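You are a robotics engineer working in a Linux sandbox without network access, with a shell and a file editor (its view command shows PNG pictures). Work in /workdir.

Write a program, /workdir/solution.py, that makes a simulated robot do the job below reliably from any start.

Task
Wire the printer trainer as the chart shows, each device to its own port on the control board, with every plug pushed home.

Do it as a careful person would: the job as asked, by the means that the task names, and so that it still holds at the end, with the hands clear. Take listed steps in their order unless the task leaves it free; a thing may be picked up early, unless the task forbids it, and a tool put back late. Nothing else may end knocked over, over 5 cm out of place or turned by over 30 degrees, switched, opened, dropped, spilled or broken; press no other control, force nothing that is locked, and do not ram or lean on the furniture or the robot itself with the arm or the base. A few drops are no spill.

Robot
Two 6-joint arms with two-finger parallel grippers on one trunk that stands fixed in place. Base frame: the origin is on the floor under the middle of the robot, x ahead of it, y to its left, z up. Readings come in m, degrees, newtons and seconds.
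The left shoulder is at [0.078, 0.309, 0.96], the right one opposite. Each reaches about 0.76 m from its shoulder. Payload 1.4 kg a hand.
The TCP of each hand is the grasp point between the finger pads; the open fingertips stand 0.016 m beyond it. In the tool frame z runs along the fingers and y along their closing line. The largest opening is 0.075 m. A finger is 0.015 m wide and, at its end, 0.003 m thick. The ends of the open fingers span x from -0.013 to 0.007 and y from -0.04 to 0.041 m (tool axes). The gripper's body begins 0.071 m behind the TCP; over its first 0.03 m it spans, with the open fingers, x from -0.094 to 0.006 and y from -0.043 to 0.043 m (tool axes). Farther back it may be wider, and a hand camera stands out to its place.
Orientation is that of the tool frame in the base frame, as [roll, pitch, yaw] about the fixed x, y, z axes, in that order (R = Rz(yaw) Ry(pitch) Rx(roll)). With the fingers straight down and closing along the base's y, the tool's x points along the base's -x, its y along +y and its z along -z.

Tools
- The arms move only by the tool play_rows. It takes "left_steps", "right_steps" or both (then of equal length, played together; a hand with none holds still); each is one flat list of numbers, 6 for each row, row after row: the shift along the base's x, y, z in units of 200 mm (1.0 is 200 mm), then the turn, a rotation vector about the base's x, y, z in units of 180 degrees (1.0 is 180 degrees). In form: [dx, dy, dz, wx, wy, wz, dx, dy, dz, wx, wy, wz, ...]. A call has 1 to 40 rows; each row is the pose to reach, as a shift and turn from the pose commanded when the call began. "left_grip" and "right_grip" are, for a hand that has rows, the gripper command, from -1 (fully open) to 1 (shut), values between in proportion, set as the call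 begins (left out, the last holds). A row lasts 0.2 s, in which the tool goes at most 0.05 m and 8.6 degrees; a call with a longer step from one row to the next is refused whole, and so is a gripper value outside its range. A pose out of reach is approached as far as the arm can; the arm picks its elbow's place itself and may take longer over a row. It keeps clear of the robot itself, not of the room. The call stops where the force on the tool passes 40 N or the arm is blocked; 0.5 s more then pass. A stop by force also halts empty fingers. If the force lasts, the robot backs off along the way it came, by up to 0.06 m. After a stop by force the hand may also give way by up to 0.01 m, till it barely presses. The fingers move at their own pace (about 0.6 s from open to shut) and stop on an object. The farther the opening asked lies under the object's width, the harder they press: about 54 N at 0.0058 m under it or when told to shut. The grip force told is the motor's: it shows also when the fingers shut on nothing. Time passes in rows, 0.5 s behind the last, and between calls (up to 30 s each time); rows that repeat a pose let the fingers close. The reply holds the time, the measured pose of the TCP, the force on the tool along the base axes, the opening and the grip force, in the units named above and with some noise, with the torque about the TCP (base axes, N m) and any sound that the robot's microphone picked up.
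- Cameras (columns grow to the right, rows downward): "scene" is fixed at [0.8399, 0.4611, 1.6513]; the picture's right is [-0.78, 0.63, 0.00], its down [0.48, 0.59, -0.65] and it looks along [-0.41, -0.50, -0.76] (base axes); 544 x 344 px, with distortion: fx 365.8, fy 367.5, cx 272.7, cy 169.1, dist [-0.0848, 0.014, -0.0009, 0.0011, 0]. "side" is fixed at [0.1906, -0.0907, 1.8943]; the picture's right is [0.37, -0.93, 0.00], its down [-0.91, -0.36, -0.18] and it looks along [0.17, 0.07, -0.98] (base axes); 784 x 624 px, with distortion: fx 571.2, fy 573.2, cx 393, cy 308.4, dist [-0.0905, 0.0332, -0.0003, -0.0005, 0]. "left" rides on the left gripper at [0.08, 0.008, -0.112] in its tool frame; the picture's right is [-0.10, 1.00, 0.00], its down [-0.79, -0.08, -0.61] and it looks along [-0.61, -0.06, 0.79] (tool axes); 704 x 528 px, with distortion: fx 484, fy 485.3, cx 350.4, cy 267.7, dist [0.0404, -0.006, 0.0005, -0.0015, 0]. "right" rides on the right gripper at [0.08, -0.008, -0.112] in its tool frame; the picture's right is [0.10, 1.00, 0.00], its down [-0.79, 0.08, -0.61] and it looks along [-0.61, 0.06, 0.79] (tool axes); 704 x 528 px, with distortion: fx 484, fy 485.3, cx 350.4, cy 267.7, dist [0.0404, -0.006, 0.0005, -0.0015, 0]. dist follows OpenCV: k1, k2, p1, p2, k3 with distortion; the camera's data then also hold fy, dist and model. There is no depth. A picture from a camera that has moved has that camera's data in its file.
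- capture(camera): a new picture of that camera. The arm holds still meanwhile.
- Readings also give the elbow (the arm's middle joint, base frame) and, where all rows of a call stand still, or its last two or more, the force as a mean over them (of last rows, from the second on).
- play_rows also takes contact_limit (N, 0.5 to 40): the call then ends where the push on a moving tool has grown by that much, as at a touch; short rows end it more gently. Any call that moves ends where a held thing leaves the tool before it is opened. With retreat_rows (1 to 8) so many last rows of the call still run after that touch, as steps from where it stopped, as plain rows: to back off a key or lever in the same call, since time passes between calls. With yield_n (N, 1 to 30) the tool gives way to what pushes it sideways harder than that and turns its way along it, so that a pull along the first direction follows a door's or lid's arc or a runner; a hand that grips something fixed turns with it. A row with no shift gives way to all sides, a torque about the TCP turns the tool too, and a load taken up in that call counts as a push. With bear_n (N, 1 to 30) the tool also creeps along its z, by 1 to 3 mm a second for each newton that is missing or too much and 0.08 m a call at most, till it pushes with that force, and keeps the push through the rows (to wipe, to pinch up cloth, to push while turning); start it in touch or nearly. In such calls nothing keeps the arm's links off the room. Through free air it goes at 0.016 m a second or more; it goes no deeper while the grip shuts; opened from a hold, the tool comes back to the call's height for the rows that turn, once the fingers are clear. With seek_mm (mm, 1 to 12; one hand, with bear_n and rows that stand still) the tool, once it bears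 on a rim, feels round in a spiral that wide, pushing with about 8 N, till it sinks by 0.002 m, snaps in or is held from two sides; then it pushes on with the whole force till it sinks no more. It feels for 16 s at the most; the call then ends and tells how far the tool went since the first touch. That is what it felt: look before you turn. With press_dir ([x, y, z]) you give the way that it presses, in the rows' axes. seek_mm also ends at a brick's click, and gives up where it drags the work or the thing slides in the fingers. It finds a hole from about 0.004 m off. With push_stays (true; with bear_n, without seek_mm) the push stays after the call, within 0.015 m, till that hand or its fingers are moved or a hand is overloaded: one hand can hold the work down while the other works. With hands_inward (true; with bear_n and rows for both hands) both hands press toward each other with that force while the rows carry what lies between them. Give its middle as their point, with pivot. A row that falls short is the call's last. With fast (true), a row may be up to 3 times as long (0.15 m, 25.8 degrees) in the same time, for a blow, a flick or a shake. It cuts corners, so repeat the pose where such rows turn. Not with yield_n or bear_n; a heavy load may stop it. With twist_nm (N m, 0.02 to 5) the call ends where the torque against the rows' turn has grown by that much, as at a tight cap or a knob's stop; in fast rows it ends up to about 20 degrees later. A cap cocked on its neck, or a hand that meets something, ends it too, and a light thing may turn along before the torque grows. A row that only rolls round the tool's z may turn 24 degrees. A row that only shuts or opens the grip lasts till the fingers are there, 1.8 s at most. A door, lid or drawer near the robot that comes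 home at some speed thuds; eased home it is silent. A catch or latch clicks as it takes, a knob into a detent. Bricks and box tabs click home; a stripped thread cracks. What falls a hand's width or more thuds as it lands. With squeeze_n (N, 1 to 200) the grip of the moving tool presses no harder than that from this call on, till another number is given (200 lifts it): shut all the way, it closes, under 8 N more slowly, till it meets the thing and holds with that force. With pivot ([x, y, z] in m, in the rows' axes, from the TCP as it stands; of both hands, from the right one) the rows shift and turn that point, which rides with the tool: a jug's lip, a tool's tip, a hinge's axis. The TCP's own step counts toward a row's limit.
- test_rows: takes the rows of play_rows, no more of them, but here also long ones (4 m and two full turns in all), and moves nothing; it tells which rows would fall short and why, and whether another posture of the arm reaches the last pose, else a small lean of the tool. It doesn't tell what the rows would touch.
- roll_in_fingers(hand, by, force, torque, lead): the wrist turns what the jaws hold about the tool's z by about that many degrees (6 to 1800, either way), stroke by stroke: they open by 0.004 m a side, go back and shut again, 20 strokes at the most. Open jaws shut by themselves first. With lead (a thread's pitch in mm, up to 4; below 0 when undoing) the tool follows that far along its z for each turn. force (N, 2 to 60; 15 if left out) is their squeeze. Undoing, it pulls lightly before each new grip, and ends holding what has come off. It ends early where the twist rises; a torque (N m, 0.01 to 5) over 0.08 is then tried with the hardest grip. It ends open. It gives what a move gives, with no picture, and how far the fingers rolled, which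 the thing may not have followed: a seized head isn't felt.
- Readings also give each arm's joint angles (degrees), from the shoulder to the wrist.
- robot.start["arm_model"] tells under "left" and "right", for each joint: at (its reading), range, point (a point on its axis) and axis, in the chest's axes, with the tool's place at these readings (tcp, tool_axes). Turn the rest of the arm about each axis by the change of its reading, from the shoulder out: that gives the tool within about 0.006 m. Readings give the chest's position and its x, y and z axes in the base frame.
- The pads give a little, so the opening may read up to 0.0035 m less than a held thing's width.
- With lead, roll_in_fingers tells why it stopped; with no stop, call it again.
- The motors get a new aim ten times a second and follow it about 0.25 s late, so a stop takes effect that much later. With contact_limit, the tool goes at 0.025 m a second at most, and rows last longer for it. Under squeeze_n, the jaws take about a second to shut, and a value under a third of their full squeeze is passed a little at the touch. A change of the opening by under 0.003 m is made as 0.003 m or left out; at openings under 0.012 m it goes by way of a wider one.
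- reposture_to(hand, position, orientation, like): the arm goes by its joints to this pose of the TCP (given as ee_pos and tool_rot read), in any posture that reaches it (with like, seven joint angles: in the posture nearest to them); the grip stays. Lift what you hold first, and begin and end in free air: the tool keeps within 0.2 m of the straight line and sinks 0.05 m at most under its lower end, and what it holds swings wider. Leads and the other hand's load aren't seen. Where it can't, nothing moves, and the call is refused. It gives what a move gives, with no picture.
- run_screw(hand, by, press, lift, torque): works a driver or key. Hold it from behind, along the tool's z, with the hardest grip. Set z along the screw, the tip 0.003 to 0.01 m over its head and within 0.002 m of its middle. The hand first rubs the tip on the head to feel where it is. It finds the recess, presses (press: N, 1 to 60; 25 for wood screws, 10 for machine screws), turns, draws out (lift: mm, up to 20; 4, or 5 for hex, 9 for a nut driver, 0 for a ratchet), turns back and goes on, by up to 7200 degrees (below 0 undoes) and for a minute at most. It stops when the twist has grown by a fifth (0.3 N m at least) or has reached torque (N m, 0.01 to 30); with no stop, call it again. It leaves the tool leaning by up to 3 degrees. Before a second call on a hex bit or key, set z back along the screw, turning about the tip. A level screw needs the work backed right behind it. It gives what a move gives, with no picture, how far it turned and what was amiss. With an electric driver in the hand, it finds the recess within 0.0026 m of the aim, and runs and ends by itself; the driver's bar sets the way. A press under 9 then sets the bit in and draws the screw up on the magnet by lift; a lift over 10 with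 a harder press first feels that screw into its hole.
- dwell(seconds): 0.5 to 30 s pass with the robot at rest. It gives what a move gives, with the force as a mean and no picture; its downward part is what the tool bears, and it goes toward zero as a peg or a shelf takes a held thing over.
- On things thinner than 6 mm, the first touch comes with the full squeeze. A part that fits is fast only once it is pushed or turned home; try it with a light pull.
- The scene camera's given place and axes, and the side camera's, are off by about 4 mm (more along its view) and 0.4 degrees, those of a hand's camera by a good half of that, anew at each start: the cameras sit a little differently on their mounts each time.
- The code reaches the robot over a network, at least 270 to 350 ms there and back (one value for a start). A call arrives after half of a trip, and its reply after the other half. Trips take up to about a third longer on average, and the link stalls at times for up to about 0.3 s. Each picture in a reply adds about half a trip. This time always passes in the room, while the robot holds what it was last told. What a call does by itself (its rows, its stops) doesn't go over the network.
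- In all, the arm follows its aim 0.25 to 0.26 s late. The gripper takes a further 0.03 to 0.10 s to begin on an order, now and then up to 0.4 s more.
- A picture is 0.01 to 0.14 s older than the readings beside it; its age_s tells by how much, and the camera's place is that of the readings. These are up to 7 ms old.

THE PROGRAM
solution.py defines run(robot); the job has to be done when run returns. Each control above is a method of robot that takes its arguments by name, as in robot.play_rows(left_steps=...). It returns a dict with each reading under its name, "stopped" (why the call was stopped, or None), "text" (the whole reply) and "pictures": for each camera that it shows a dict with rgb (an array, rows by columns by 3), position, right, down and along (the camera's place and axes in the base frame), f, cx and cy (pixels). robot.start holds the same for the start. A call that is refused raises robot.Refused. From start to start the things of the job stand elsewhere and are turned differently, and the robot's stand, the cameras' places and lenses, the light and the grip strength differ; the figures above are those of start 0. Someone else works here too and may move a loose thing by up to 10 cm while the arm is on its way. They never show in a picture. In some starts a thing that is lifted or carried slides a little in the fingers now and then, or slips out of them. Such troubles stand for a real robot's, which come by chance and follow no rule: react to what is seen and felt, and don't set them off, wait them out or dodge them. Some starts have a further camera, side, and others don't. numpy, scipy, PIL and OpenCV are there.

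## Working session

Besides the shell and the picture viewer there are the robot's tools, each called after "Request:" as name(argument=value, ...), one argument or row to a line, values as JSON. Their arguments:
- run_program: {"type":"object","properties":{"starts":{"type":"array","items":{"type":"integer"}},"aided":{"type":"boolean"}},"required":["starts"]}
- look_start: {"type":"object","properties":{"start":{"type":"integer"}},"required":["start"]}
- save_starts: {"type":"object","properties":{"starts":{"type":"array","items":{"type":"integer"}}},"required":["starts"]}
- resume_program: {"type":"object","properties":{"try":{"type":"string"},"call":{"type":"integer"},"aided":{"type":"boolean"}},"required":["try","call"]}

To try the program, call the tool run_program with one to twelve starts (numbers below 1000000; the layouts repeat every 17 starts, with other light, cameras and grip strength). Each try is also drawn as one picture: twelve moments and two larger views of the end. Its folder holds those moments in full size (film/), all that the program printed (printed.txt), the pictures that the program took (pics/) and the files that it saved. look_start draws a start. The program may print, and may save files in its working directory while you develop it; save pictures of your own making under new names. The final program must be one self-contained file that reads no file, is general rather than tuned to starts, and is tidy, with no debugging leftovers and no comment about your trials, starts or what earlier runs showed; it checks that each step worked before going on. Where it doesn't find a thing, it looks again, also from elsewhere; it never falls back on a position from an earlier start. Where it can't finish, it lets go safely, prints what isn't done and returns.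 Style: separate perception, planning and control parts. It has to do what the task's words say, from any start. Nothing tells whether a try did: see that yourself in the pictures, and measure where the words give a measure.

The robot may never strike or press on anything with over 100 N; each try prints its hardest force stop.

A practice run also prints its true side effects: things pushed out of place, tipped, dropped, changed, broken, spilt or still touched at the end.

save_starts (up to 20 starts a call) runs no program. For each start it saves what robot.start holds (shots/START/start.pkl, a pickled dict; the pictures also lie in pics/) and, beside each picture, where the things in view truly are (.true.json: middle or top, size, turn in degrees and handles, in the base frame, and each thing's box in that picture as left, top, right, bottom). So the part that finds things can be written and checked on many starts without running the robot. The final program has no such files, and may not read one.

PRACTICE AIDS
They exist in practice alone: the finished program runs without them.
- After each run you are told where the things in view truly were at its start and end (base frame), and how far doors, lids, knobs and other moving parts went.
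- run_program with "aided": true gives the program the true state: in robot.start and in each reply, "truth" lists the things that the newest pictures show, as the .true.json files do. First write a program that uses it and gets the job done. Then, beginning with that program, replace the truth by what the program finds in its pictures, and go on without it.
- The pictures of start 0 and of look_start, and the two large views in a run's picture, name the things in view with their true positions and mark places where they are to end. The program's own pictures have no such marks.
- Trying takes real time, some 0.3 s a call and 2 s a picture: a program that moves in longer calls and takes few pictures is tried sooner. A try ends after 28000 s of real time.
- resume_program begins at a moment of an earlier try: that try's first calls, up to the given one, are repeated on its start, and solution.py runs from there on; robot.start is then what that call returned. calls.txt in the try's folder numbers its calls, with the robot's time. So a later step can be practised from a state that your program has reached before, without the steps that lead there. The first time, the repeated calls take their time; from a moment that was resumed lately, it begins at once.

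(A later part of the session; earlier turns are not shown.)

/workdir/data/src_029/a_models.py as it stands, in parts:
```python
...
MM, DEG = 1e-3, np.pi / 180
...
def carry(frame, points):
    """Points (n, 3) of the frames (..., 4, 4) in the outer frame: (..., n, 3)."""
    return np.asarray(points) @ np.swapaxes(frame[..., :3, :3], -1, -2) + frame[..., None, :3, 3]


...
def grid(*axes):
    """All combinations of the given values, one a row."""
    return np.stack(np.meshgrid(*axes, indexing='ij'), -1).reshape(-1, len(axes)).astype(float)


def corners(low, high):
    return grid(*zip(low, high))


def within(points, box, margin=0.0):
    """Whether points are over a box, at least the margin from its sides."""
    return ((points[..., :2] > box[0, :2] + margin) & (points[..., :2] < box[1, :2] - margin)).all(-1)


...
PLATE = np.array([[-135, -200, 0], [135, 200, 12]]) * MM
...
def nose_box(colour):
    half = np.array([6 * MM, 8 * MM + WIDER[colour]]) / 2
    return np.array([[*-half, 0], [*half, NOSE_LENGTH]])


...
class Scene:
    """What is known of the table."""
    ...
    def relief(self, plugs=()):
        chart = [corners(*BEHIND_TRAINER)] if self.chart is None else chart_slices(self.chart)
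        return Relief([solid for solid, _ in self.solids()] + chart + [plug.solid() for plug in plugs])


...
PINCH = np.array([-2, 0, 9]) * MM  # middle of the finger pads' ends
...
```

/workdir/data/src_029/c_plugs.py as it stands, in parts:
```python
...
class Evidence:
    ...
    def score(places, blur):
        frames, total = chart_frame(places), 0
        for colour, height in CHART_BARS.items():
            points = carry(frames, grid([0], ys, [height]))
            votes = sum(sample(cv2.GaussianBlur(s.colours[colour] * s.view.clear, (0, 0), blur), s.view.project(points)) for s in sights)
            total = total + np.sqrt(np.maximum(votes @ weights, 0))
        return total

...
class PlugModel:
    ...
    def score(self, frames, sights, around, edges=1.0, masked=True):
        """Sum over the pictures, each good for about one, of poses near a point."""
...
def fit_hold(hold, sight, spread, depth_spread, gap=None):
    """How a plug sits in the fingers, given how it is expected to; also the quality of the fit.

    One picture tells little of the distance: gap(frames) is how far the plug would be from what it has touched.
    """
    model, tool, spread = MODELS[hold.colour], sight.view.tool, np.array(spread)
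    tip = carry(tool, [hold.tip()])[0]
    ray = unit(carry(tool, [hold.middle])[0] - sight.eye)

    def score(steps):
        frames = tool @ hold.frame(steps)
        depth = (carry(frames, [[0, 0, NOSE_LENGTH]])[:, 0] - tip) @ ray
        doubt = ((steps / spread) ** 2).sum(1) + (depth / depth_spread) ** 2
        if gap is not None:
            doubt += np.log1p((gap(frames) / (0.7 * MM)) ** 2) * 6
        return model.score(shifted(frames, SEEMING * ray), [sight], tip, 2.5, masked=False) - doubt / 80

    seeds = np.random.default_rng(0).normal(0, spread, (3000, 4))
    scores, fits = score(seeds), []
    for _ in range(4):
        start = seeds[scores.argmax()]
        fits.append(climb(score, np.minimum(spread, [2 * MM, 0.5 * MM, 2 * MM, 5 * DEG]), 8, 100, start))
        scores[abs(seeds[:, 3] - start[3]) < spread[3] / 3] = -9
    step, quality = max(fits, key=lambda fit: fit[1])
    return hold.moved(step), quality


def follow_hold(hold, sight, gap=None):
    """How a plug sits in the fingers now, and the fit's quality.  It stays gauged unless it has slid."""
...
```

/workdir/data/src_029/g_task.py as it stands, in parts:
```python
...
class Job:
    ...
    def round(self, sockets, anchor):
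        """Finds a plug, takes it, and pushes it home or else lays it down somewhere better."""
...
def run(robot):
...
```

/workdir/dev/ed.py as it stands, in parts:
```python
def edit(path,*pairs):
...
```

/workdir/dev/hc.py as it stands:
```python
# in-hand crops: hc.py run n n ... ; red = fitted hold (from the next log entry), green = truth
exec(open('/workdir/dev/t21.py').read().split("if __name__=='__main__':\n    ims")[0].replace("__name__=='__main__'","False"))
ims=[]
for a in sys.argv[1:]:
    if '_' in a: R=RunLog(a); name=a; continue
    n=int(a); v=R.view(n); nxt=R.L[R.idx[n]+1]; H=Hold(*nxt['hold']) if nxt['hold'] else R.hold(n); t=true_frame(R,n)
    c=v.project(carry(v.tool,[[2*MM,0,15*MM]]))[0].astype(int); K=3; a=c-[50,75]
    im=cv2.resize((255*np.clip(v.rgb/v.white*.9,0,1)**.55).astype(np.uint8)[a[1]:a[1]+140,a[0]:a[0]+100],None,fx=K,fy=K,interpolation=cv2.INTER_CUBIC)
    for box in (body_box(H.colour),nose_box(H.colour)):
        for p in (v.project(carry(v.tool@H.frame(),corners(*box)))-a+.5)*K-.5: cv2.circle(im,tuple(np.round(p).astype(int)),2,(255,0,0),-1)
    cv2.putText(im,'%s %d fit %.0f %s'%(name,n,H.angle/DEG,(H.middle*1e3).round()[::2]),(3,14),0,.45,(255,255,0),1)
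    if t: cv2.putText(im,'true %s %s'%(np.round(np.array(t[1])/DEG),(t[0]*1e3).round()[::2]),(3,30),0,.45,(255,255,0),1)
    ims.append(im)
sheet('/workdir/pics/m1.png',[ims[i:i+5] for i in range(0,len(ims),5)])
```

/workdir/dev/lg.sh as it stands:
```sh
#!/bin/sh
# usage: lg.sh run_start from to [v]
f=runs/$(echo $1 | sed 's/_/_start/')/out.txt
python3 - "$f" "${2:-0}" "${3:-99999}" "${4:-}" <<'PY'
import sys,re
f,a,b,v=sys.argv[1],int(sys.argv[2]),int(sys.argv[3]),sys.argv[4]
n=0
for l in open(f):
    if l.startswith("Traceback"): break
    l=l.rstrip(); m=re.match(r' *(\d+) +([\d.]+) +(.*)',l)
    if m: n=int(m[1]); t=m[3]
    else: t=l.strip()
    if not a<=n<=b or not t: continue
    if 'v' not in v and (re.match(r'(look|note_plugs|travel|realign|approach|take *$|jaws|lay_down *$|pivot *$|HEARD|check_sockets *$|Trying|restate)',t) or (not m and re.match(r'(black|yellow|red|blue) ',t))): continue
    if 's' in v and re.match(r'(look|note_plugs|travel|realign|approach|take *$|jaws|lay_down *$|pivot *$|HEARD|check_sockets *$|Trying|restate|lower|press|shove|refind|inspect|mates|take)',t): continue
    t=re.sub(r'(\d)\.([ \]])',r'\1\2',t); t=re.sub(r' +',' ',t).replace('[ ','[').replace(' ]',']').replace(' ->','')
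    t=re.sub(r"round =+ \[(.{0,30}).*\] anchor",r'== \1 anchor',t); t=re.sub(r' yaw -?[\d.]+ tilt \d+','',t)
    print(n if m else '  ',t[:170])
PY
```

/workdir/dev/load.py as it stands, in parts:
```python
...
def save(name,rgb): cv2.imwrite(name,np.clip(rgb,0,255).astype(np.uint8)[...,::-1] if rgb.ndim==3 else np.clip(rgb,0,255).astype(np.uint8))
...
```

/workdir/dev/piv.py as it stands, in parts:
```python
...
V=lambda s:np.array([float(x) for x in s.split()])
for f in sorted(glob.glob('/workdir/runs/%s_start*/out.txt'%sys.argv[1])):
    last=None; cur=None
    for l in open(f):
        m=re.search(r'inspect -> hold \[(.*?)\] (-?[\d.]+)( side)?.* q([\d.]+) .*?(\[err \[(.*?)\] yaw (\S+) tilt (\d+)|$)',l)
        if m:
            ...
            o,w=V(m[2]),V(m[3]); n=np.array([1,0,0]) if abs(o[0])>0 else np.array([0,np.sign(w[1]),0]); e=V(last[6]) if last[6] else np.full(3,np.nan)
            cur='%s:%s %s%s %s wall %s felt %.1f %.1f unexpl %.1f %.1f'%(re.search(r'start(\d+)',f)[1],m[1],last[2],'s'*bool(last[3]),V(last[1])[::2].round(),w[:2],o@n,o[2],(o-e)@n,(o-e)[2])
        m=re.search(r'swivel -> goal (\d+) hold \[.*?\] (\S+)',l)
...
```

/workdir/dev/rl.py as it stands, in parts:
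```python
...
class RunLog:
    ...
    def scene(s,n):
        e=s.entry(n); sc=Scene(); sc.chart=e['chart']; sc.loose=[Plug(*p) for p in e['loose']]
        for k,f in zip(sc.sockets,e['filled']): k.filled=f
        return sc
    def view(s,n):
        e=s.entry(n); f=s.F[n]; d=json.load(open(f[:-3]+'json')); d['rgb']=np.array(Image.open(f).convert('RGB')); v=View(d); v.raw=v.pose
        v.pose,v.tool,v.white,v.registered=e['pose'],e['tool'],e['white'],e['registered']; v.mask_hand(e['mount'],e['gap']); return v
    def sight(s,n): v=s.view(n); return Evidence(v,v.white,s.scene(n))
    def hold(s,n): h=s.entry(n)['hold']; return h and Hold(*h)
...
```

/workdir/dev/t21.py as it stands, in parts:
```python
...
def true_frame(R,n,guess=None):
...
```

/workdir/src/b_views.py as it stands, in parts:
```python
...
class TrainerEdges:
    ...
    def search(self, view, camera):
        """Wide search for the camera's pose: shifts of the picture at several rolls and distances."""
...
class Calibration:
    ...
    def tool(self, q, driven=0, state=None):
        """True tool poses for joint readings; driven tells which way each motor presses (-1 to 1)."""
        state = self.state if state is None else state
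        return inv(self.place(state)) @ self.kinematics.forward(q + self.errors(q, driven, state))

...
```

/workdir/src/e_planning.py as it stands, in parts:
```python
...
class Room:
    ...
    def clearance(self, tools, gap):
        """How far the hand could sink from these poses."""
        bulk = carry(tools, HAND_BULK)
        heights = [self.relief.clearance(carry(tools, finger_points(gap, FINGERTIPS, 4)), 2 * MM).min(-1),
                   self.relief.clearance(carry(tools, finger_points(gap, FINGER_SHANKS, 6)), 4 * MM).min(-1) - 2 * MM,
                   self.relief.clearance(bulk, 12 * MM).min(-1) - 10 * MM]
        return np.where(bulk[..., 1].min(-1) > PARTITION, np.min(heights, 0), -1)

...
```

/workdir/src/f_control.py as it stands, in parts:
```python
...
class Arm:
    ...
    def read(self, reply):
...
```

```bash
cd /workdir; cat dev/load.py dev/t_reg.py dev/t21.py; sed -n 1,12p runs/029_start9/calls.txt | cut -c1-200
```

```text
import glob,pickle,sys,time
for f in sorted(glob.glob('/workdir/src/*.py'))+['/workdir/dev/dbg.py']: exec(compile(open(f).read(),f,'exec'))
CENTRES={0:(.51,-.19),1:(.51,.01),2:(.41,-.24),3:(.41,-.23),4:(.46,-.24),5:(.51,-.14),6:(.41,-.09),7:(.51,-.09),8:(.41,-.19),9:(.41,-.24),10:(.51,-.24),11:(.46,-.14),12:(.41,-.19),13:(.41,-.24),14:(.41,-.09),15:(.46,-.14),16:(.51,-.09)}
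def survey(n):
    log=pickle.load(open(glob.glob('/workdir/runs/01[34]_start%d/log.pkl'%n)[0],'rb')); out=[]
    for e in log:
        if e[0]!='cal': v=fat(e[1]); v.hand=e[0]; v.truth=e[2]; out.append(v)
    return out
def save(name,rgb): cv2.imwrite(name,np.clip(rgb,0,255).astype(np.uint8)[...,::-1] if rgb.ndim==3 else np.clip(rgb,0,255).astype(np.uint8))
def whites(V):
    for h in ('left','right'):
        W=[plate_white(u) for u in V if getattr(u,'hand','right')==h]; W=[w for w in W if w is not None]
        for u in V:
            if getattr(u,'hand','right')==h and W: u.white=np.median(W,0)
    return V
def true_plugs(truth,n):
    B=np.r_[CENTRES[n%17],.74]; out=[]
    for t in truth:
        if 'plug' in t['name']:
            R=plug_turn((t['yaw']+90)*DEG); c=np.array(t['centre'])-B
            out.append((t['name'].split()[0],pose(c+R[:,2]*0.0095,R),t['tilt']))
    return out
def draw(v,plugs,im=None,col=(0,255,0),k=1):
    im=np.clip(v.rgb/v.white*200,0,255).astype(np.uint8) if im is None else im
    for p in plugs:
        for box in (body_box(p.colour),nose_box(p.colour)):
            px=(v.project(carry(p.frame,corners(*box)))+.5)*k-.5
            if abs(px).max()>3000*k: continue
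            for i in range(8):
                for b in (1,2,4):
                    if not i&b: cv2.line(im,tuple((px[i]*16).astype(int).tolist()),tuple((px[i|b]*16).astype(int).tolist()),col,1,cv2.LINE_AA,4)
    return im
def angles(F):
    z=F[:3,2]; d=np.arctan2(z[1],z[0]); dip=np.arcsin(-z[2]); M=plug_turn(d,dip).T@F[:3,:3]; return np.r_[d,dip,(np.arctan2(M[1,0],M[0,0])+np.pi/4)%np.pi-np.pi/4]/DEG
def survey2(n): return whites([fat(d) for d in pickle.load(open('/workdir/data/s%d.pkl'%n,'rb'))])
def crops(views,plugs,at,size=0.04,px=200):
    out=[]
    for v in views:
        c=v.project(at[None])[0]; d=(at-v.pose[:3,3])@v.pose[:3,2]; k=px/(2*size*v.lens[0,0]/max(d,.05))
        u=View.__new__(View); u.__dict__.update(v.__dict__); u.lens=v.lens.copy(); u.lens[:2]*=k; u.lens[:2,2]+=px/2-c*k
        u.rgb=cv2.warpAffine(v.rgb,np.array([[k,0,px/2-c[0]*k],[0,k,px/2-c[1]*k]]),(px,px),flags=cv2.INTER_CUBIC)
        im=(255*np.clip(u.rgb/v.white*.8,0,1)**.7).astype(np.uint8); out.append(draw(u,plugs,im))
    return out
def sheet(name,rows):
    w=max(len(r) for r in rows); save(name,np.vstack([np.hstack(r+[r[0]*0]*(w-len(r))) for r in rows]))
exec(open('/workdir/dev/rl.py').read().split("if __name__")[0])
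def overlay(v,E,cam,k=1):
    im=(255*np.clip(v.rgb/v.white*.8,0,1)**.75).astype(np.uint8)[:420].copy()
    idx,px,nr=E.seen(v,cam)
    for p in px: cv2.circle(im,tuple((p*16).astype(int).tolist()),24,(255,0,255),-1,cv2.LINE_AA,4)
    return im
def prep(R,n):
    v=R.view(n); e=R.entry(n); h=R.hold(n)
    if h is not None: v.clear=v.clear&~v.outline([Plug(h.colour,h.frame()).solid()],e['mount'],10)
    return v,TrainerEdges(R.scene(n))
exec(open('/workdir/dev/rl.py').read())
def true_frame(R,n,guess=None):
    e=R.entry(n); T=e['tool']; p=carry(T,[PINCH])[0]; tr=R.truth(n)
    if not tr: return None
    name,c,yaw,tilt=min(tr,key=lambda t:norm(t[1]-p))
    if norm(c-p)>.025: return None
    h=level((yaw+90)*DEG)*np.sin(tilt*DEG); v=np.cos(tilt*DEG)*UP
    if h@T[:3,0]<0: h=-h
    th=[np.arctan2((T[:3,:3].T@k)[0],(T[:3,:3].T@k)[2]) for k in (h-v,-h-v)]
    return carry(inv(T),[c])[0],th
if __name__=='__main__':
    ims=[]
    for name,n,k in (('022_0',25,0),('022_0',32,0),('021_4',197,0),('021_4',202,1),('022_0',56,1),('022_4',33,0),('022_4',85,0),('022_4',158,0)):
        R=RunLog(name); v=R.view(n); loc,th=true_frame(R,n); H=Hold('black',loc,th[k]); F=v.tool@H.frame()
        c=v.project(plug_middle(F)[None])[0].astype(int); K=4; a=c-[45,60]
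        im=cv2.resize((255*np.clip(v.rgb/v.white*1.0,0,1)**.5).astype(np.uint8)[a[1]:a[1]+120,a[0]:a[0]+90],None,fx=K,fy=K,interpolation=cv2.INTER_CUBIC)
        for box in (body_box('black'),nose_box('black')):
            for p in (v.project(carry(F,corners(*box)))-a+.5)*K-.5: cv2.circle(im,tuple(np.round(p).astype(int)),2,(255,0,0),-1)
        cv2.putText(im,'%s %d th%.0f'%(name,n,th[k]/DEG),(3,14),0,.5,(255,255,0),1); ims.append(im)
    sheet('/workdir/pics/m1.png',[ims[:4],ims[4:]])
1 3.8 s play_rows
2 4.9 s reposture_to
3 6.7 s play_rows
4 7.0 s capture
5 11.5 s play_rows
6 11.8 s capture
7 18.5 s play_rows
8 18.8 s capture
9 24.3 s play_rows
10 24.6 s capture
11 33.8 s play_rows
12 41.1 s play_rows
```

```bash
cd /workdir; for r in 021 022 023 024 025 026; do d=$(ls -d runs/${r}_start* | head -1); stat -c '%w | %y' $d/out.txt; done; python3 dev/hc.py 029_1 340 386 029_12 165 179 215 229 272 029_6 135 149 029_8 218; sh dev/lg.sh 029_12 150 182 v | cut -c1-150
```

```text
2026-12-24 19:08:42.163695111 +0000 | 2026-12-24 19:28:19.907738157 +0000
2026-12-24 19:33:58.175750520 +0000 | 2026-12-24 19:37:48.267526866 +0000
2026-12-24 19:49:36.359784810 +0000 | 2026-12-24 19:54:52.655738558 +0000
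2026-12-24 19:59:19.359806118 +0000 | 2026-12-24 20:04:48.811818159 +0000
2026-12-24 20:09:27.235828335 +0000 | 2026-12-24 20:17:02.371844970 +0000
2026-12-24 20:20:51.671853351 +0000 | 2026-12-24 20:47:31.251911814 +0000
150 look right [-156 210 44] [-54 16 -2] UNREG share 0.00 step 0.0
150 inspect hold [3.3 -0.2 12.6] 66.0 side G q0.51 tip [-170.9 229.9 30.1] gap 10.9 [err [-0.3 0.6 -1.3]]
150 take gap 10.9
150 pivot
154 look right [-120 223 36] [90 -24 0] share 0.55 step 0.3
154 inspect hold [3.2 0.1 12.6] 66.1 side G q0.54 tip [-120 212.8 9.9] gap 10.9 [err [0 2.8 0.3]]
155 shove 3.5 off [1.4 3 6.1] [90 -25 0] F [0.2 3.5 9.1]
155 feel_corner [0 3.1 -2.1] wall [-120 200 0]
157 shove 4.0 off [0.5 -3.9 5.4] [90 -23 -0] F [-1.2 2.2 8.5]
158 shove 2.2 off [3.3 0.3 9] [90 -7 -0] F [1 1.9 5.8]
159 shove 2.3 off [3.7 0.9 6.7] [90 2 -1] F [-1.3 -1.1 5.8]
159 swivel goal 24 hold [-3 0.1 18.5] 26.1 side
162 shove 0.0 off [0.6 -0.2 7.3] [90 1 -1] F [-0.1 -0.3 7.4]
162 sink 23 True
163 look right [-115 228 27] [90 1 -1] share 0.95 step 0.3
164 inspect hold [-0.2 0.1 11.4] 45.1 side G q0.41 tip [-114.9 215.4 3.4] gap 10.9 [err [-0 1.5 2.8]]
164 gauge hold [-0.2 0.1 11.4] 45.1 side G
164 pivot
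168 look right [-74 223 37] [90 -3 -0] share 0.96 step 0.3
168 inspect hold [-0.2 0.1 11.3] 45.2 side G q0.54 tip [-74.4 212 11.9] gap 10.9 [err [-0.5 1 2.3]]
169 shove 3.5 off [-1.3 0.5 7.7] [90 -3 0] F [1.6 7.9 8.3]
169 feel_corner [0 0.3 -0.2] wall [-75 200 0]
171 shove 2.2 off [-2.3 2.5 5] [90 -3 0] F [-1.4 2.4 4.5]
172 shove 2.8 off [-0.3 2.2 5.6] [90 -3 -0] F [-2.4 1.6 4.6]
173 shove 3.4 off [-1 -18 6.2] [90 6 0] F [0.2 0.4 5.5]
173 swivel goal 24 hold [-6.5 0.1 15.8] -5.8 side
176 shove 0.0 off [-0.1 -1.1 13.2] [90 6 0] F [-1.4 -0.5 8.9]
176 sink 22 True
177 look right [-76 210 33] [90 6 0] share 0.90 step 0.2
178 inspect hold [-8 0.6 15.6] 30.2 side G q0.36 tip [-76.3 206 2.6] gap 10.9 [err [-0.4 6.7 -6]]
178 gauge hold [-8 0.6 15.6] 30.2 side G
182 look right [8 50 61] [-1 -21 17] share 0.70 step 0.9
182 inspect hold [-6.8 0.3 16.9] 30.7 side G q0.38 tip [17.2 59.4 31] gap 10.9 [err [8.3 1.1 -2.1]]Traceback (most recent call last):
  File "/workdir/dev/hc.py", line 6, in <module>
    n=int(a); v=R.view(n); nxt=R.L[R.idx[n]+1]; H=Hold(*nxt['hold']) if nxt['hold'] else R.hold(n); t=true_frame(R,n)
                ~~~~~~^^^
  File "<string>", line 16, in view
  File "<string>", line 10, in entry
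KeyError: 340
```

```bash
cd /workdir; sh dev/lg.sh 029_10 335 371 v | cut -c1-140 | grep -v "^ *black" | head -40; sh dev/lg.sh 029_9 362 382 v | cut -c1-140 | grep -v "^ *black"; sh dev/lg.sh 029_6 372 393 v | cut -c1-140| grep -v "^ *black"
```

```text
335 inspect hold [-22.3 0.3 19.7] -4.0 side G q0.44 tip [-110.8 182.9 11.7] gap 10.9 [err [0.4 21.8 -3.4]]
335 gauge hold [-22.3 0.3 19.7] -4.0 side G
335 !! insert the plug is tipped too far to be seen well
335 lay_down
337 shove 0.0 off [0 -0.7 10.6] [120 -34 1] F [-4.5 -1.3 6.5]
337 sink 11 True
340 lay_down black [-35 197 38] [120 52 91] q0.00/ [err [-9.6 -3.4 17.1]]
   Trying again, as the plug is tipped too far to be seen well.
340 == 'X MOTOR' anchor port X
343 look right [-50 100 137] [30 -12 0] share 0.75 step 0.2
346 look right [2 103 141] [121 -12 -0] share 0.72 step 0.3
346 note_plugs
346 mates ([[-18.38, 0.0, 116.505, 226.066], [-1.674, 0.0, 112.701, 90.538]], [])
349 look right [56 3 193] [120 8 -1] share 0.83 step 0.7
349 note_plugs
349 mates ([[-99.0, 0.0, 116.505, 226.066], [-99.0, 0.0, 112.701, 90.538]], [])
353 look right [-3 148 134] [-90 8 -1] share 0.97 step 0.8
353 note_plugs
353 mates ([[-99.0, 0.0, 116.505, 226.066]], [])
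356 look right [-201 199 139] [-30 -12 -0] share 0.86 step 0.7
356 mates ([], [])
359 look right [49 -48 141] [30 -11 0] share 0.82 step 0.3
359 note_plugs
359 mates ([[-99.0, 0.0, 37.456, 337.158]], [])
362 look right [-151 201 193] [30 -13 0] share 0.88 step 0.5
362 note_plugs
362 mates ([[-99.0, 0.0, 243.568, 304.087]], [])
365 look right [-150 95 137] [30 9 -0] share 0.90 step 0.2
365 note_plugs
365 mates ([[-99.0, 0.0, 243.568, 304.087]], [])
368 look right [-48 -145 138] [90 7 0] share 0.77 step 0.7
368 note_plugs
368 mates ([[-99.0, 0.0, 243.568, 304.087]], [])
369 HEARD pop, thud
370 !! round a plug has come out
   Trying again, as a plug has come out.
370 check_sockets
362 lower off [-1.8 -1 -1] F [-0.9 -1.6 2.1]
364 jaws gap 11.5
365 take gap 10.7
365 lay_down
368 shove 0.0 off [1.7 0.6 6.6] [-120 -5 -0] F [0.2 -0.6 5]
368 sink 11 True
371 lay_down black [-12 -140 20] [-120 0 89] q0.00/ [no truth]
371 == 'Y MOTOR' anchor port Y
   >> stopped in row 1 (right hand): the held thing left the tool; the commanded pose is now the measured one []
   KEYS {'stopped in row 1 (right hand)': 'the held thing left the tool; the commanded pose is now the measured one'}
373 !! jaws the right arm was stopped
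   Trying again, as the right arm was stopped.
373 == 'Y MOTOR' anchor port Y
374 restate [-0.09 1.09 -1.15 0.01 0.84 -0.94]
375 restate (array([0.02, 0.98, -1.19, 0.07, 0.88, -0.68]), False)
376 look right [-97 -49 192] [0 7 1] share 0.88 step 0.3
377 travel lag [-0.81 0.54 0.63 -0.64 2.78 -0.47] F [0.5 2.8 2.5]
378 look right [-97 -187 136] [92 5 -0] share 0.96 step 1.0
378 note_plugs
378 mates ([[-99.0, 1.0, 0.689, 308.046], [-99.0, 0.0, 6.825, 307.667], [-99.0, 0.0, 3.241, 315.15], [-99.0, 1.0, 1.527, 305.653]], [])
379 travel lag [-1.07 0.69 0.13 -2.71 4.13 -0.44] F [2 4.5 2.4]
380 look right [-146 -226 139] [30 -16 5] share 0.85 step 0.9
380 note_plugs
380 mates ([[-99.0, 1.0, 0.892, 307.628], [-99.0, 1.0, 0.349, 313.092], [-99.0, 1.0, 0.398, 317.09], [-99.0, 1.0, 0.987, 305.748]], [])
381 HEARD pop
381 !! round a plug has come out
   Trying again, as a plug has come out.
381 check_sockets
372 look left [-101 152 136] [-59 -11 -0] share 0.84 step 0.5
372 note_plugs
372 mates ([[-99.0, 0.0, 86.863, 96.918]], [])
374 look left [-50 149 141] [-120 -12 -0] share 0.88 step 0.3
374 note_plugs
374 mates ([[8.584, 0.0, 87.038, 96.675], [-99.0, 1.0, 17.536, 363.793], [-99.0, 1.0, 5.915, 355.871]], [0])
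374 choose_grasp right [-80 173 24] cost 9.4 [-33 -15 30] hold [3.5 -0 12.3] 94.3 side open 26
378 look right [-89 155 59] [-33 -15 29] share 0.42 step 2.6
378 refind black [-78 174 24] [147 12 42] q0.82/ [err [1.6 -0.3 -0.2]]
381 look right [-78 167 48] [-33 -15 30] UNREG share 0.35 step 1.1
381 realign [8.1 1.2 0] q0.32
381 refind black [-70 175 24] [147 12 42] q0.32/ [err [5.7 -0.1 -0.2]]
385 look right [-81 161 58] [-21 -4 13] share 0.63 step 0.5
385 realign [-4.1 -1.7 0] q0.48
385 refind black [-74 173 24] [147 12 42] q0.48/ [err [0.6 0.2 -0.2]]
387 HEARD pop
389 look right [-70 164 60] [-9 -5 15] share 0.58 step 0.5
389 realign [0.5 0 0] q0.50
389 refind black [-74 173 24] [147 12 42] q0.50/ [err [1.1 0.3 -0.2]]
392 look right [-71 169 48] [-9 -5 15] share 0.58 step 1.5
392 refind black [-74 173 24] [147 12 42] q0.50/ [err [0.7 0.2 -0.2]]
392 approach [-9 -5 15] hold [2.8 -0 14.7] 76.0 side
392 take
```

```bash
cd /workdir; python3 dev/rl.py 3 .62 029_10 334 343 346 353 365 368 029_6 374 385 389 2>&1 | tail -3
```

```text
(no output)
```

View /workdir/pics/m1.png

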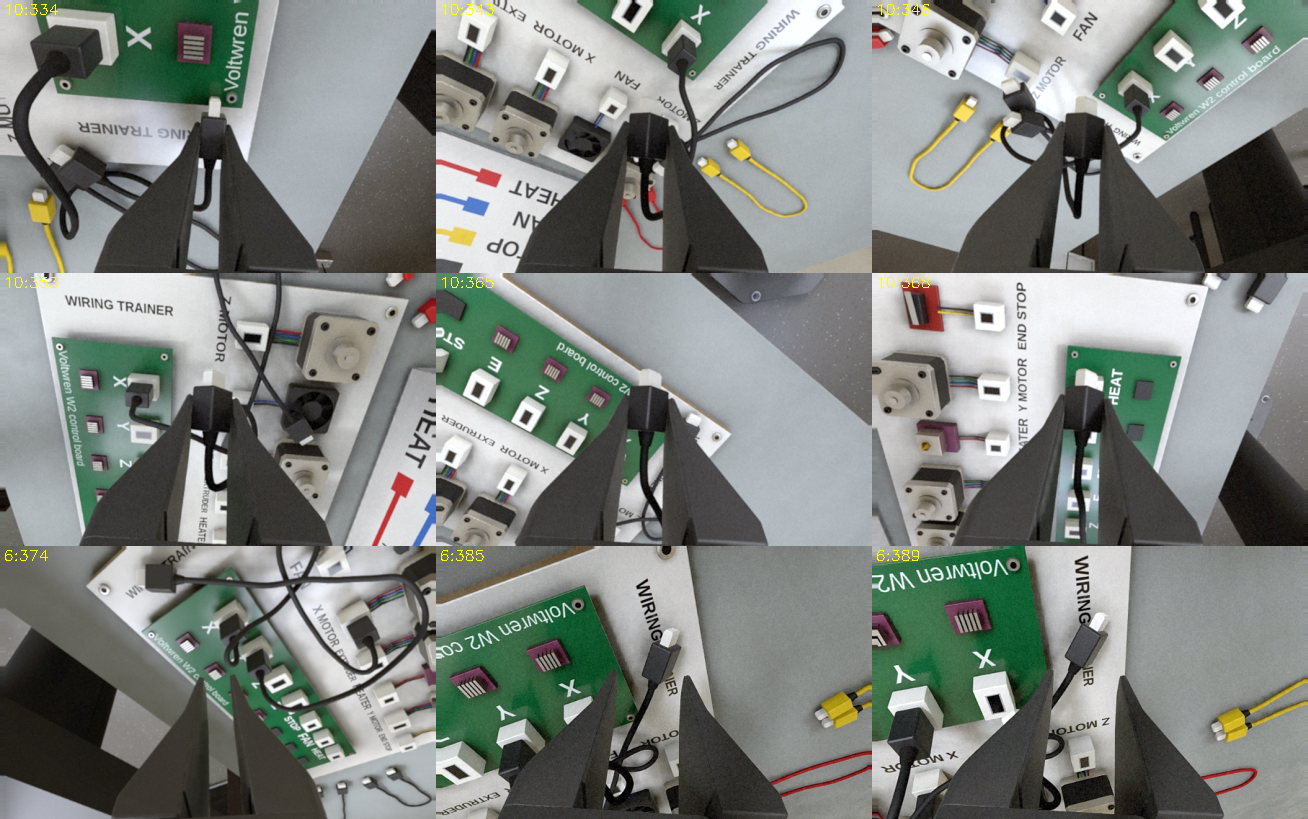

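```bash
cd /workdir; ls runs/029_start4/film | head -20; python3 - <<'E'
from PIL import Image
import glob
ims=[]
for s in (0,4,1,6):
    f=sorted(glob.glob('runs/029_start%d/pics/*scene.png'%s))[-1]; print(f); im=Image.open(f).convert('RGB'); ims.append(im)
W=Image.new('RGB',(1400,900))
for i,im in enumerate(ims): W.paste(im.resize((700,443),Image.LANCZOS),(i%2*700,i//2*450))
W.save('pics/m1.png')
E
python3 dev/rl.py 3 .62 029_4 332 335 422 425 428 431 2>&1 | tail -1; grep look runs/029_start4/out.txt | tail -22 | cut -c1-70
```

```text
00_0s.png
01_34s.png
02_61s.png
03_107s.png
04_181s.png
05_226s.png
06_319s.png
07_411s.png
08_578s.png
09_798s.png
10_886s.png
11_1016s.png
runs/029_start0/pics/000_scene.png
runs/029_start4/pics/000_scene.png
runs/029_start1/pics/000_scene.png
runs/029_start6/pics/000_scene.png
KeyError: 335
 318  751.0      look -> right [  16. -118.   68.] [ -1. -26.  17.] UN
 332  776.5    look -> right [-149. -200.  138.] [ 30. -12.  -0.]  sha
 334  781.5    look -> right [ -51. -199.  142.] [90.  8. -1.]  share 
 337  794.7      look -> right [ -78. -239.   51.] [-63.  15.   0.]  s
 340  798.6      look -> right [ -79. -238.   24.] [-64.  15.  -0.]  s
 348  813.5      look -> right [ -79. -240.   52.] [-64.  14.  -0.]  s
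 352  821.9      look -> right [-107. -218.   33.] [-90. -34.  -0.] UN
 362  843.5        look -> right [ -99. -211.   21.] [-90.  -2.   2.] 
 371  865.4    look -> right [ -48. -200.  140.] [30.  7. -0.]  share 
 373  870.0    look -> right [   2. -298.  150.] [ 60. -13.  -1.]  sha
 376  883.1      look -> right [ -24. -241.   50.] [-78.  15.   1.]  s
 379  887.0      look -> right [ -24. -240.   27.] [-79.  15.   0.]  s
 386  900.5      look -> right [ -27. -240.   44.] [-79.  15.  -1.]  s
 390  908.5      look -> right [ -46. -222.   35.] [-90. -28.  -0.]  s
 400  930.1        look -> right [ -45. -221.   33.] [-91.   3.  -0.] 
 406  946.9      look -> right [-59.  -6.  73.] [91. -7. -8.]  share 0
 422  978.1    look -> right [-99. -98. 141.] [0. 7. 0.]  share 0.94 s
 424  982.2    look -> right [-150. -250.  141.] [ -1. -12.   0.]  sha
 426  991.3    look -> right [ -52. -200.  140.] [90.  8. -0.]  share 
 428  998.3    look -> right [  0. 102. 142.] [120.   8.  -1.]  share 
 431 1007.2      look -> right [  18. -188.   73.] [ 92.   5. -15.]  s
 434 1011.1      look -> right [  26. -190.   52.] [ 92.   5. -16.]  s
```

```bash
cd /workdir; ls runs/029_start4/; python3 dev/rl.py 2 .9 029_4 406 428 2>&1 | tail -1; python3 - <<'E'
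from PIL import Image
a=Image.open('pics/m1.png'); ims=[Image.open(f).convert('RGB') for f in ('runs/029_start4/film/11_1016s.png',__import__('glob').glob('runs/029_start0/film/11_*')[0])]
print(ims[0].size)
W=Image.new('RGB',(1280,a.size[1]+480)); W.paste(a,(0,0))
for i,im in enumerate(ims): W.paste(im.resize((640,int(640*im.size[1]/im.size[0]))),(i*640,a.size[1]))
W.save('pics/m1.png')
E
```

```text
calls.txt
film
film.png
log.pkl
out.txt
pics
printed.txt
solution.py
(640, 400)
```

View /workdir/pics/m1.png

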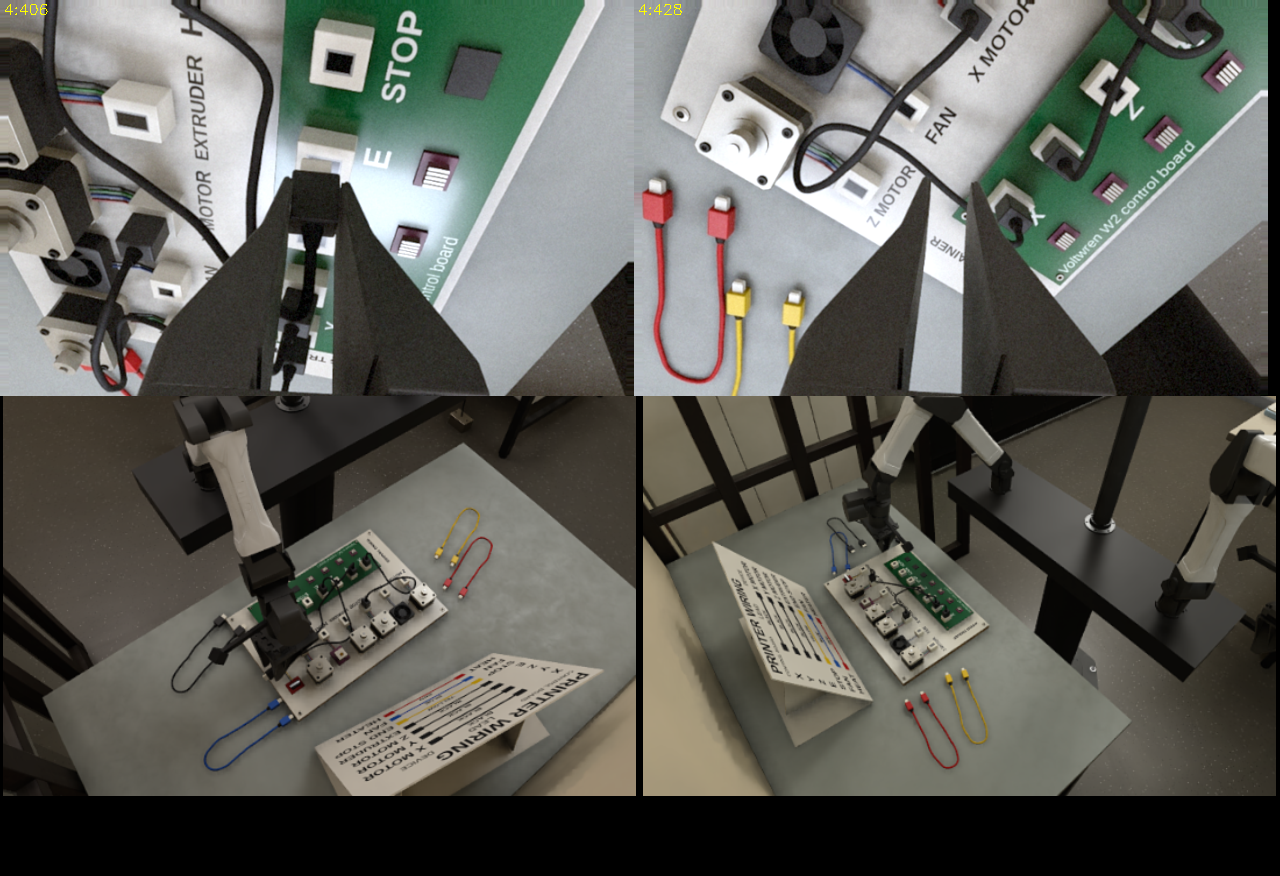

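```bash
cd /workdir; python3 - <<'E'
import re,glob,subprocess
args=[]
for s in (1,12,6,8,4,0):
    L=open('runs/029_start%d/out.txt'%s).read().split('\n'); last=None; got=[]
    for l in L:
        m=re.match(r' *(\d+) .*look ->',l)
        if m: last=m[1]
        if 'gauge ->' in l and ' side' in l: got.append(last)
    args+=['029_%d'%s]+got[:4]
print(args); subprocess.run(['python3','dev/hc.py']+args)
E
```

```text
['029_1', '337', '353', '370', '385', '029_12', '163', '177', '195', '213', '029_6', '133', '147', '164', '029_8', '216', '231', '259', '309', '029_4', '313', '029_0', '157']
```

View /workdir/pics/m1.png

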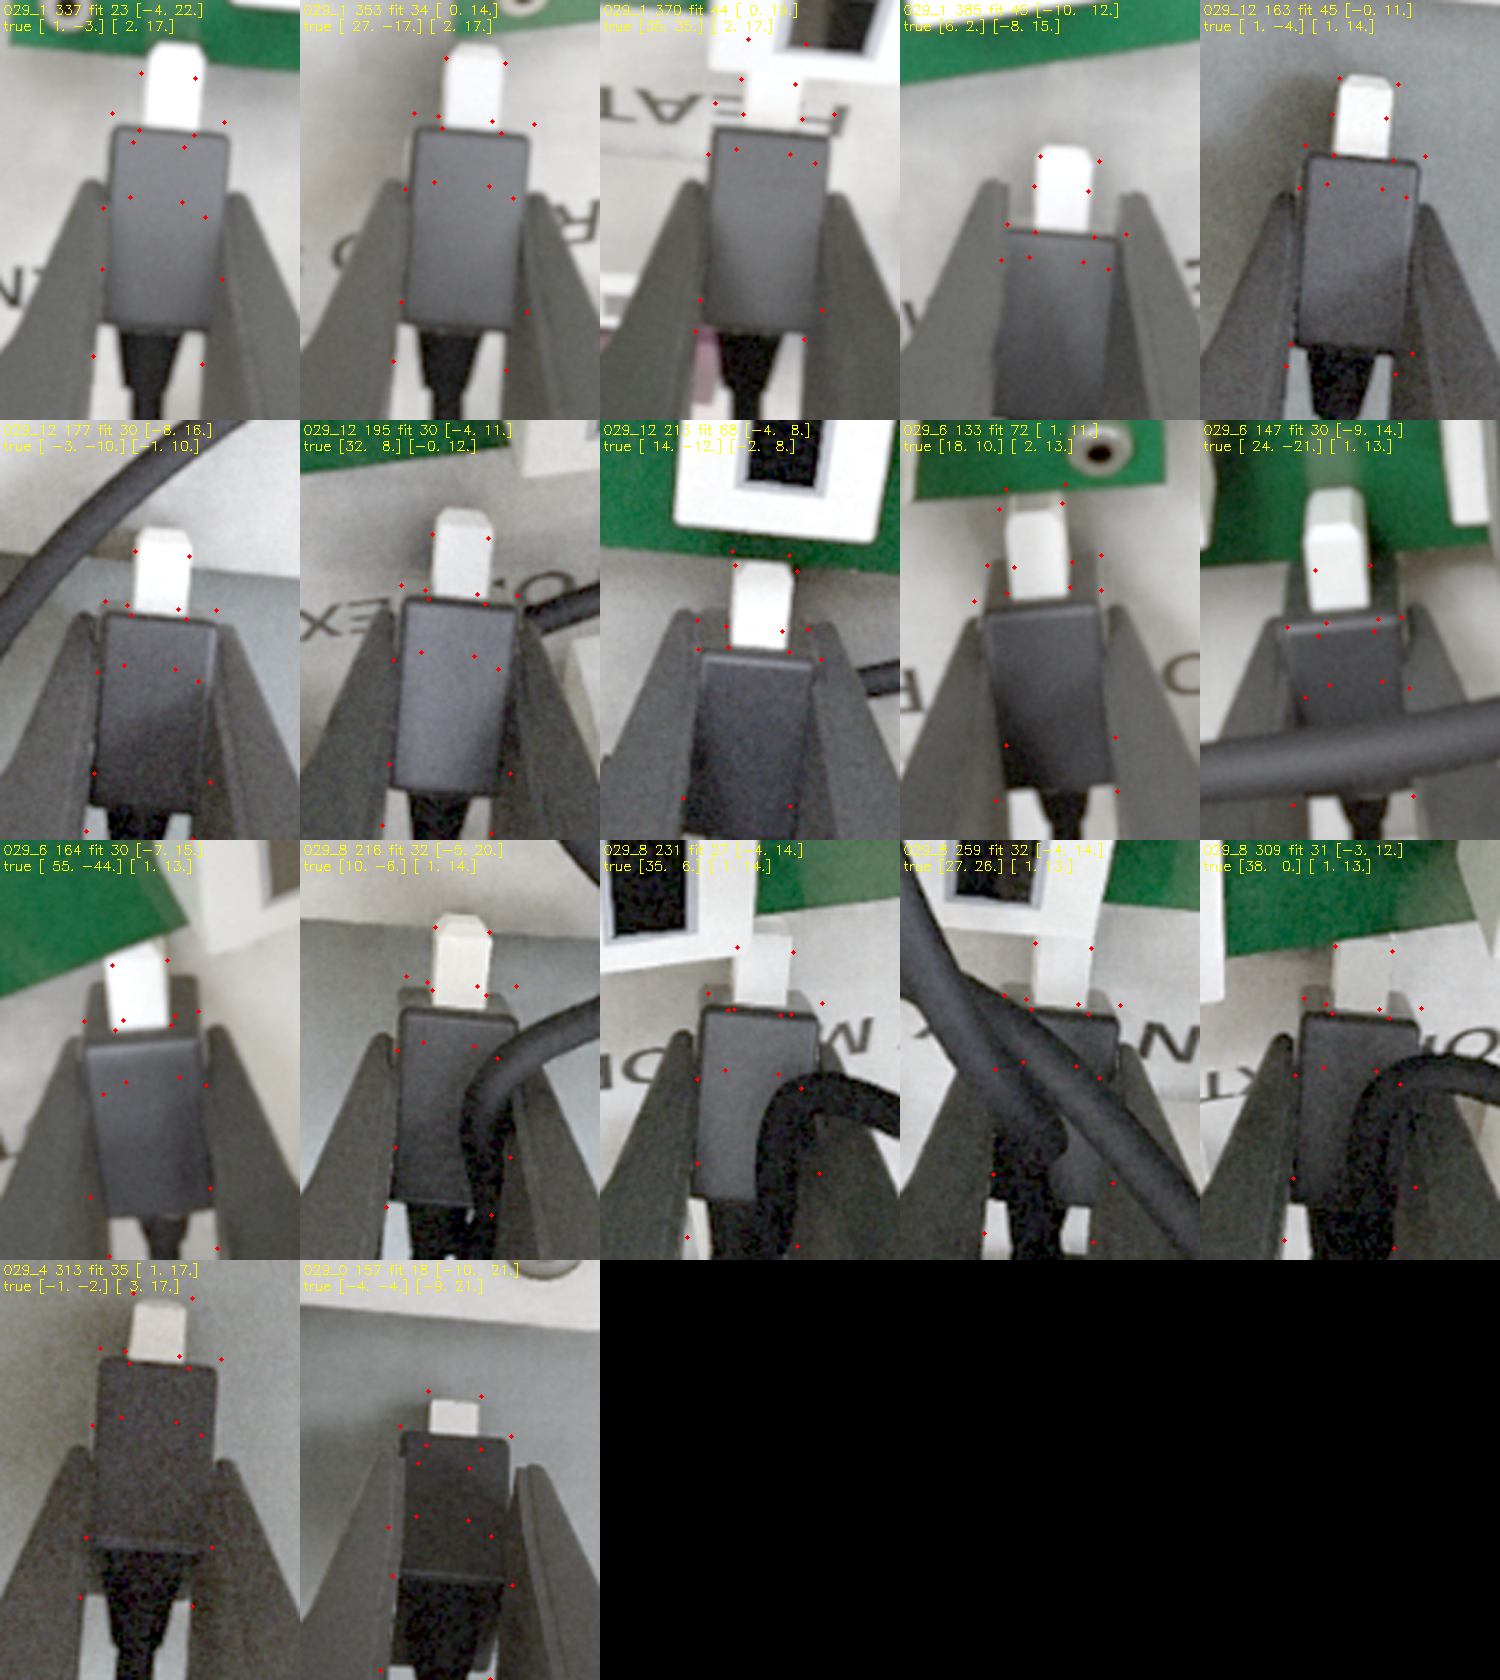

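```bash
cd /workdir; cat dev/ed.py; cat > dev/t27.py <<'E'
# in-hand fits on logged inspections: old fit (log) against the new one
exec(open('/workdir/dev/t21.py').read().split("if __name__=='__main__':\n    ims")[0].replace("__name__=='__main__'","False"))
import re
from multiprocessing import Pool
cv2.setNumThreads(1)
def cases(name):
    R=RunLog(name); last=None; out=[]; L=open(R.dir+'/out.txt').read().split('\n')
    for i,l in enumerate(L):
        m=re.match(r' *(\d+) .*look ->',l)
        if m: last=int(m[1])
        m=re.search(r'inspect -> hold \[(.*?)\] (-?[\d.]+)( side)?.* q([\d.]+)',l)
        if m: out.append((last,np.array(m[1].split(),float)*MM,float(m[2]),bool(m[3]),float(m[4]),'gauge ->' in L[i+1]))
    return R,out
def job(name):
    R,C=cases(name); out=[]
    for n,mid,th,side,q,g in C:
        if n not in R.F or not (g or ALL): continue
        s=R.sight(n); h=replace(R.hold(n),sideways=side); t=true_frame(R,n); gap=None
        if g:
            tip=carry(s.view.tool,[h.tip()])[0]; floor=0 if s.view.tool[2,3]<.034 and not within(carry(s.view.tool,[PINCH])[0],PLATE) else None
            p=carry(s.view.tool,[PINCH])[0]; floor=-Scene().relief().clearance(p[None])[0] if floor is None else floor
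            if abs(floor-.0221)<1e-3 and s.view.tool[2,3]<.045: floor=.012
            nose=corners(*nose_box(h.colour)); gap=lambda F:carry(F,nose)[...,2].min(1)-floor+1*MM
        t0=time.process_time(); H,Q=follow_hold(h,s,gap); dt=time.process_time()-t0
        e=lambda m:(m-t[0])[::2]*1e3 if t else np.full(2,np.nan)
        out.append((name,n,side,g,h.angle/DEG,th,q,e(mid),H.angle/DEG,Q,e(H.middle),t and np.array(t[1])/DEG,dt))
    return out
ALL='all' in sys.argv
if __name__=='__main__':
    O=sum(Pool(2).map(job,[r+'_%s'%re.search(r'start(\d+)',d)[1] for r in sys.argv[1:] if r[0]=='0' for d in sorted(glob.glob('/workdir/runs/%s_start*'%r))]),[])
    for o in O:
        if abs(o[5]-o[8])>6 or o[9]<.5: print('%s %d %s%s prior %.0f | old %.0f q%.2f %s | new %.0f q%.2f %s | true %s'%(o[0],o[1],'s'*o[2],'G'*o[3],o[4],o[5],o[6],o[7].round(),o[8],o[9],o[10].round(),None if o[2] or o[11] is None else o[11].round()))
    for k in (7,10): print(np.nanpercentile([norm(o[k]) for o in O],[50,75,90,97]))
    print(len(O),np.mean([o[-1] for o in O]))
E
python3 - <<'E'
exec(open('dev/ed.py').read())
edit('src/c_plugs.py',("    seeds = np.random.default_rng(0).normal(0, spread, (3000, 4))","    scores, fits = score(seeds), []"),
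"""    along = ray @ tool[:3, :3] * [1, 0, 1]
    lattice = grid(np.linspace(-1, 1, 3) * min(spread[0], depth_spread) / 2, np.linspace(-2, 2, 29) * spread[0],
                   np.linspace(-2.7, 2.7, 31) * spread[3])
    seeds = np.c_[lattice[:, :2] @ [along, np.cross(along, [0, 1, 0])], lattice[:, 2]]
    seeds = seeds[abs(hold.angle + seeds[:, 3] - 50 * DEG) < max(70 * DEG, abs(hold.angle - 50 * DEG) + 5 * DEG)]
""")
E
grep -n "lattice" -A6 src/c_plugs.py | head -20
```

```text
def edit(path,*pairs):
    path='/workdir/'+path; s=open(path).read()
    for a,b in zip(pairs[::2],pairs[1::2]):
        if isinstance(a,tuple):
            i=s.index(a[0]); j=s.index(a[1],i+1) if a[1] else len(s); s=s[:i]+b+s[j:]
        else:
            assert s.count(a)==1,(path,s.count(a),a); s=s.replace(a,b)
    open(path,'w').write(s)
377:    lattice = grid(np.linspace(-1, 1, 3) * min(spread[0], depth_spread) / 2, np.linspace(-2, 2, 29) * spread[0],
378-                   np.linspace(-2.7, 2.7, 31) * spread[3])
379:    seeds = np.c_[lattice[:, :2] @ [along, np.cross(along, [0, 1, 0])], lattice[:, 2]]
380-    seeds = seeds[abs(hold.angle + seeds[:, 3] - 50 * DEG) < max(70 * DEG, abs(hold.angle - 50 * DEG) + 5 * DEG)]
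381-    scores, fits = score(seeds), []
382-    for _ in range(4):
383-        start = seeds[scores.argmax()]
384-        fits.append(climb(score, np.minimum(spread, [2 * MM, 0.5 * MM, 2 * MM, 5 * DEG]), 8, 100, start))
385-        scores[abs(seeds[:, 3] - start[3]) < spread[3] / 3] = -9
```

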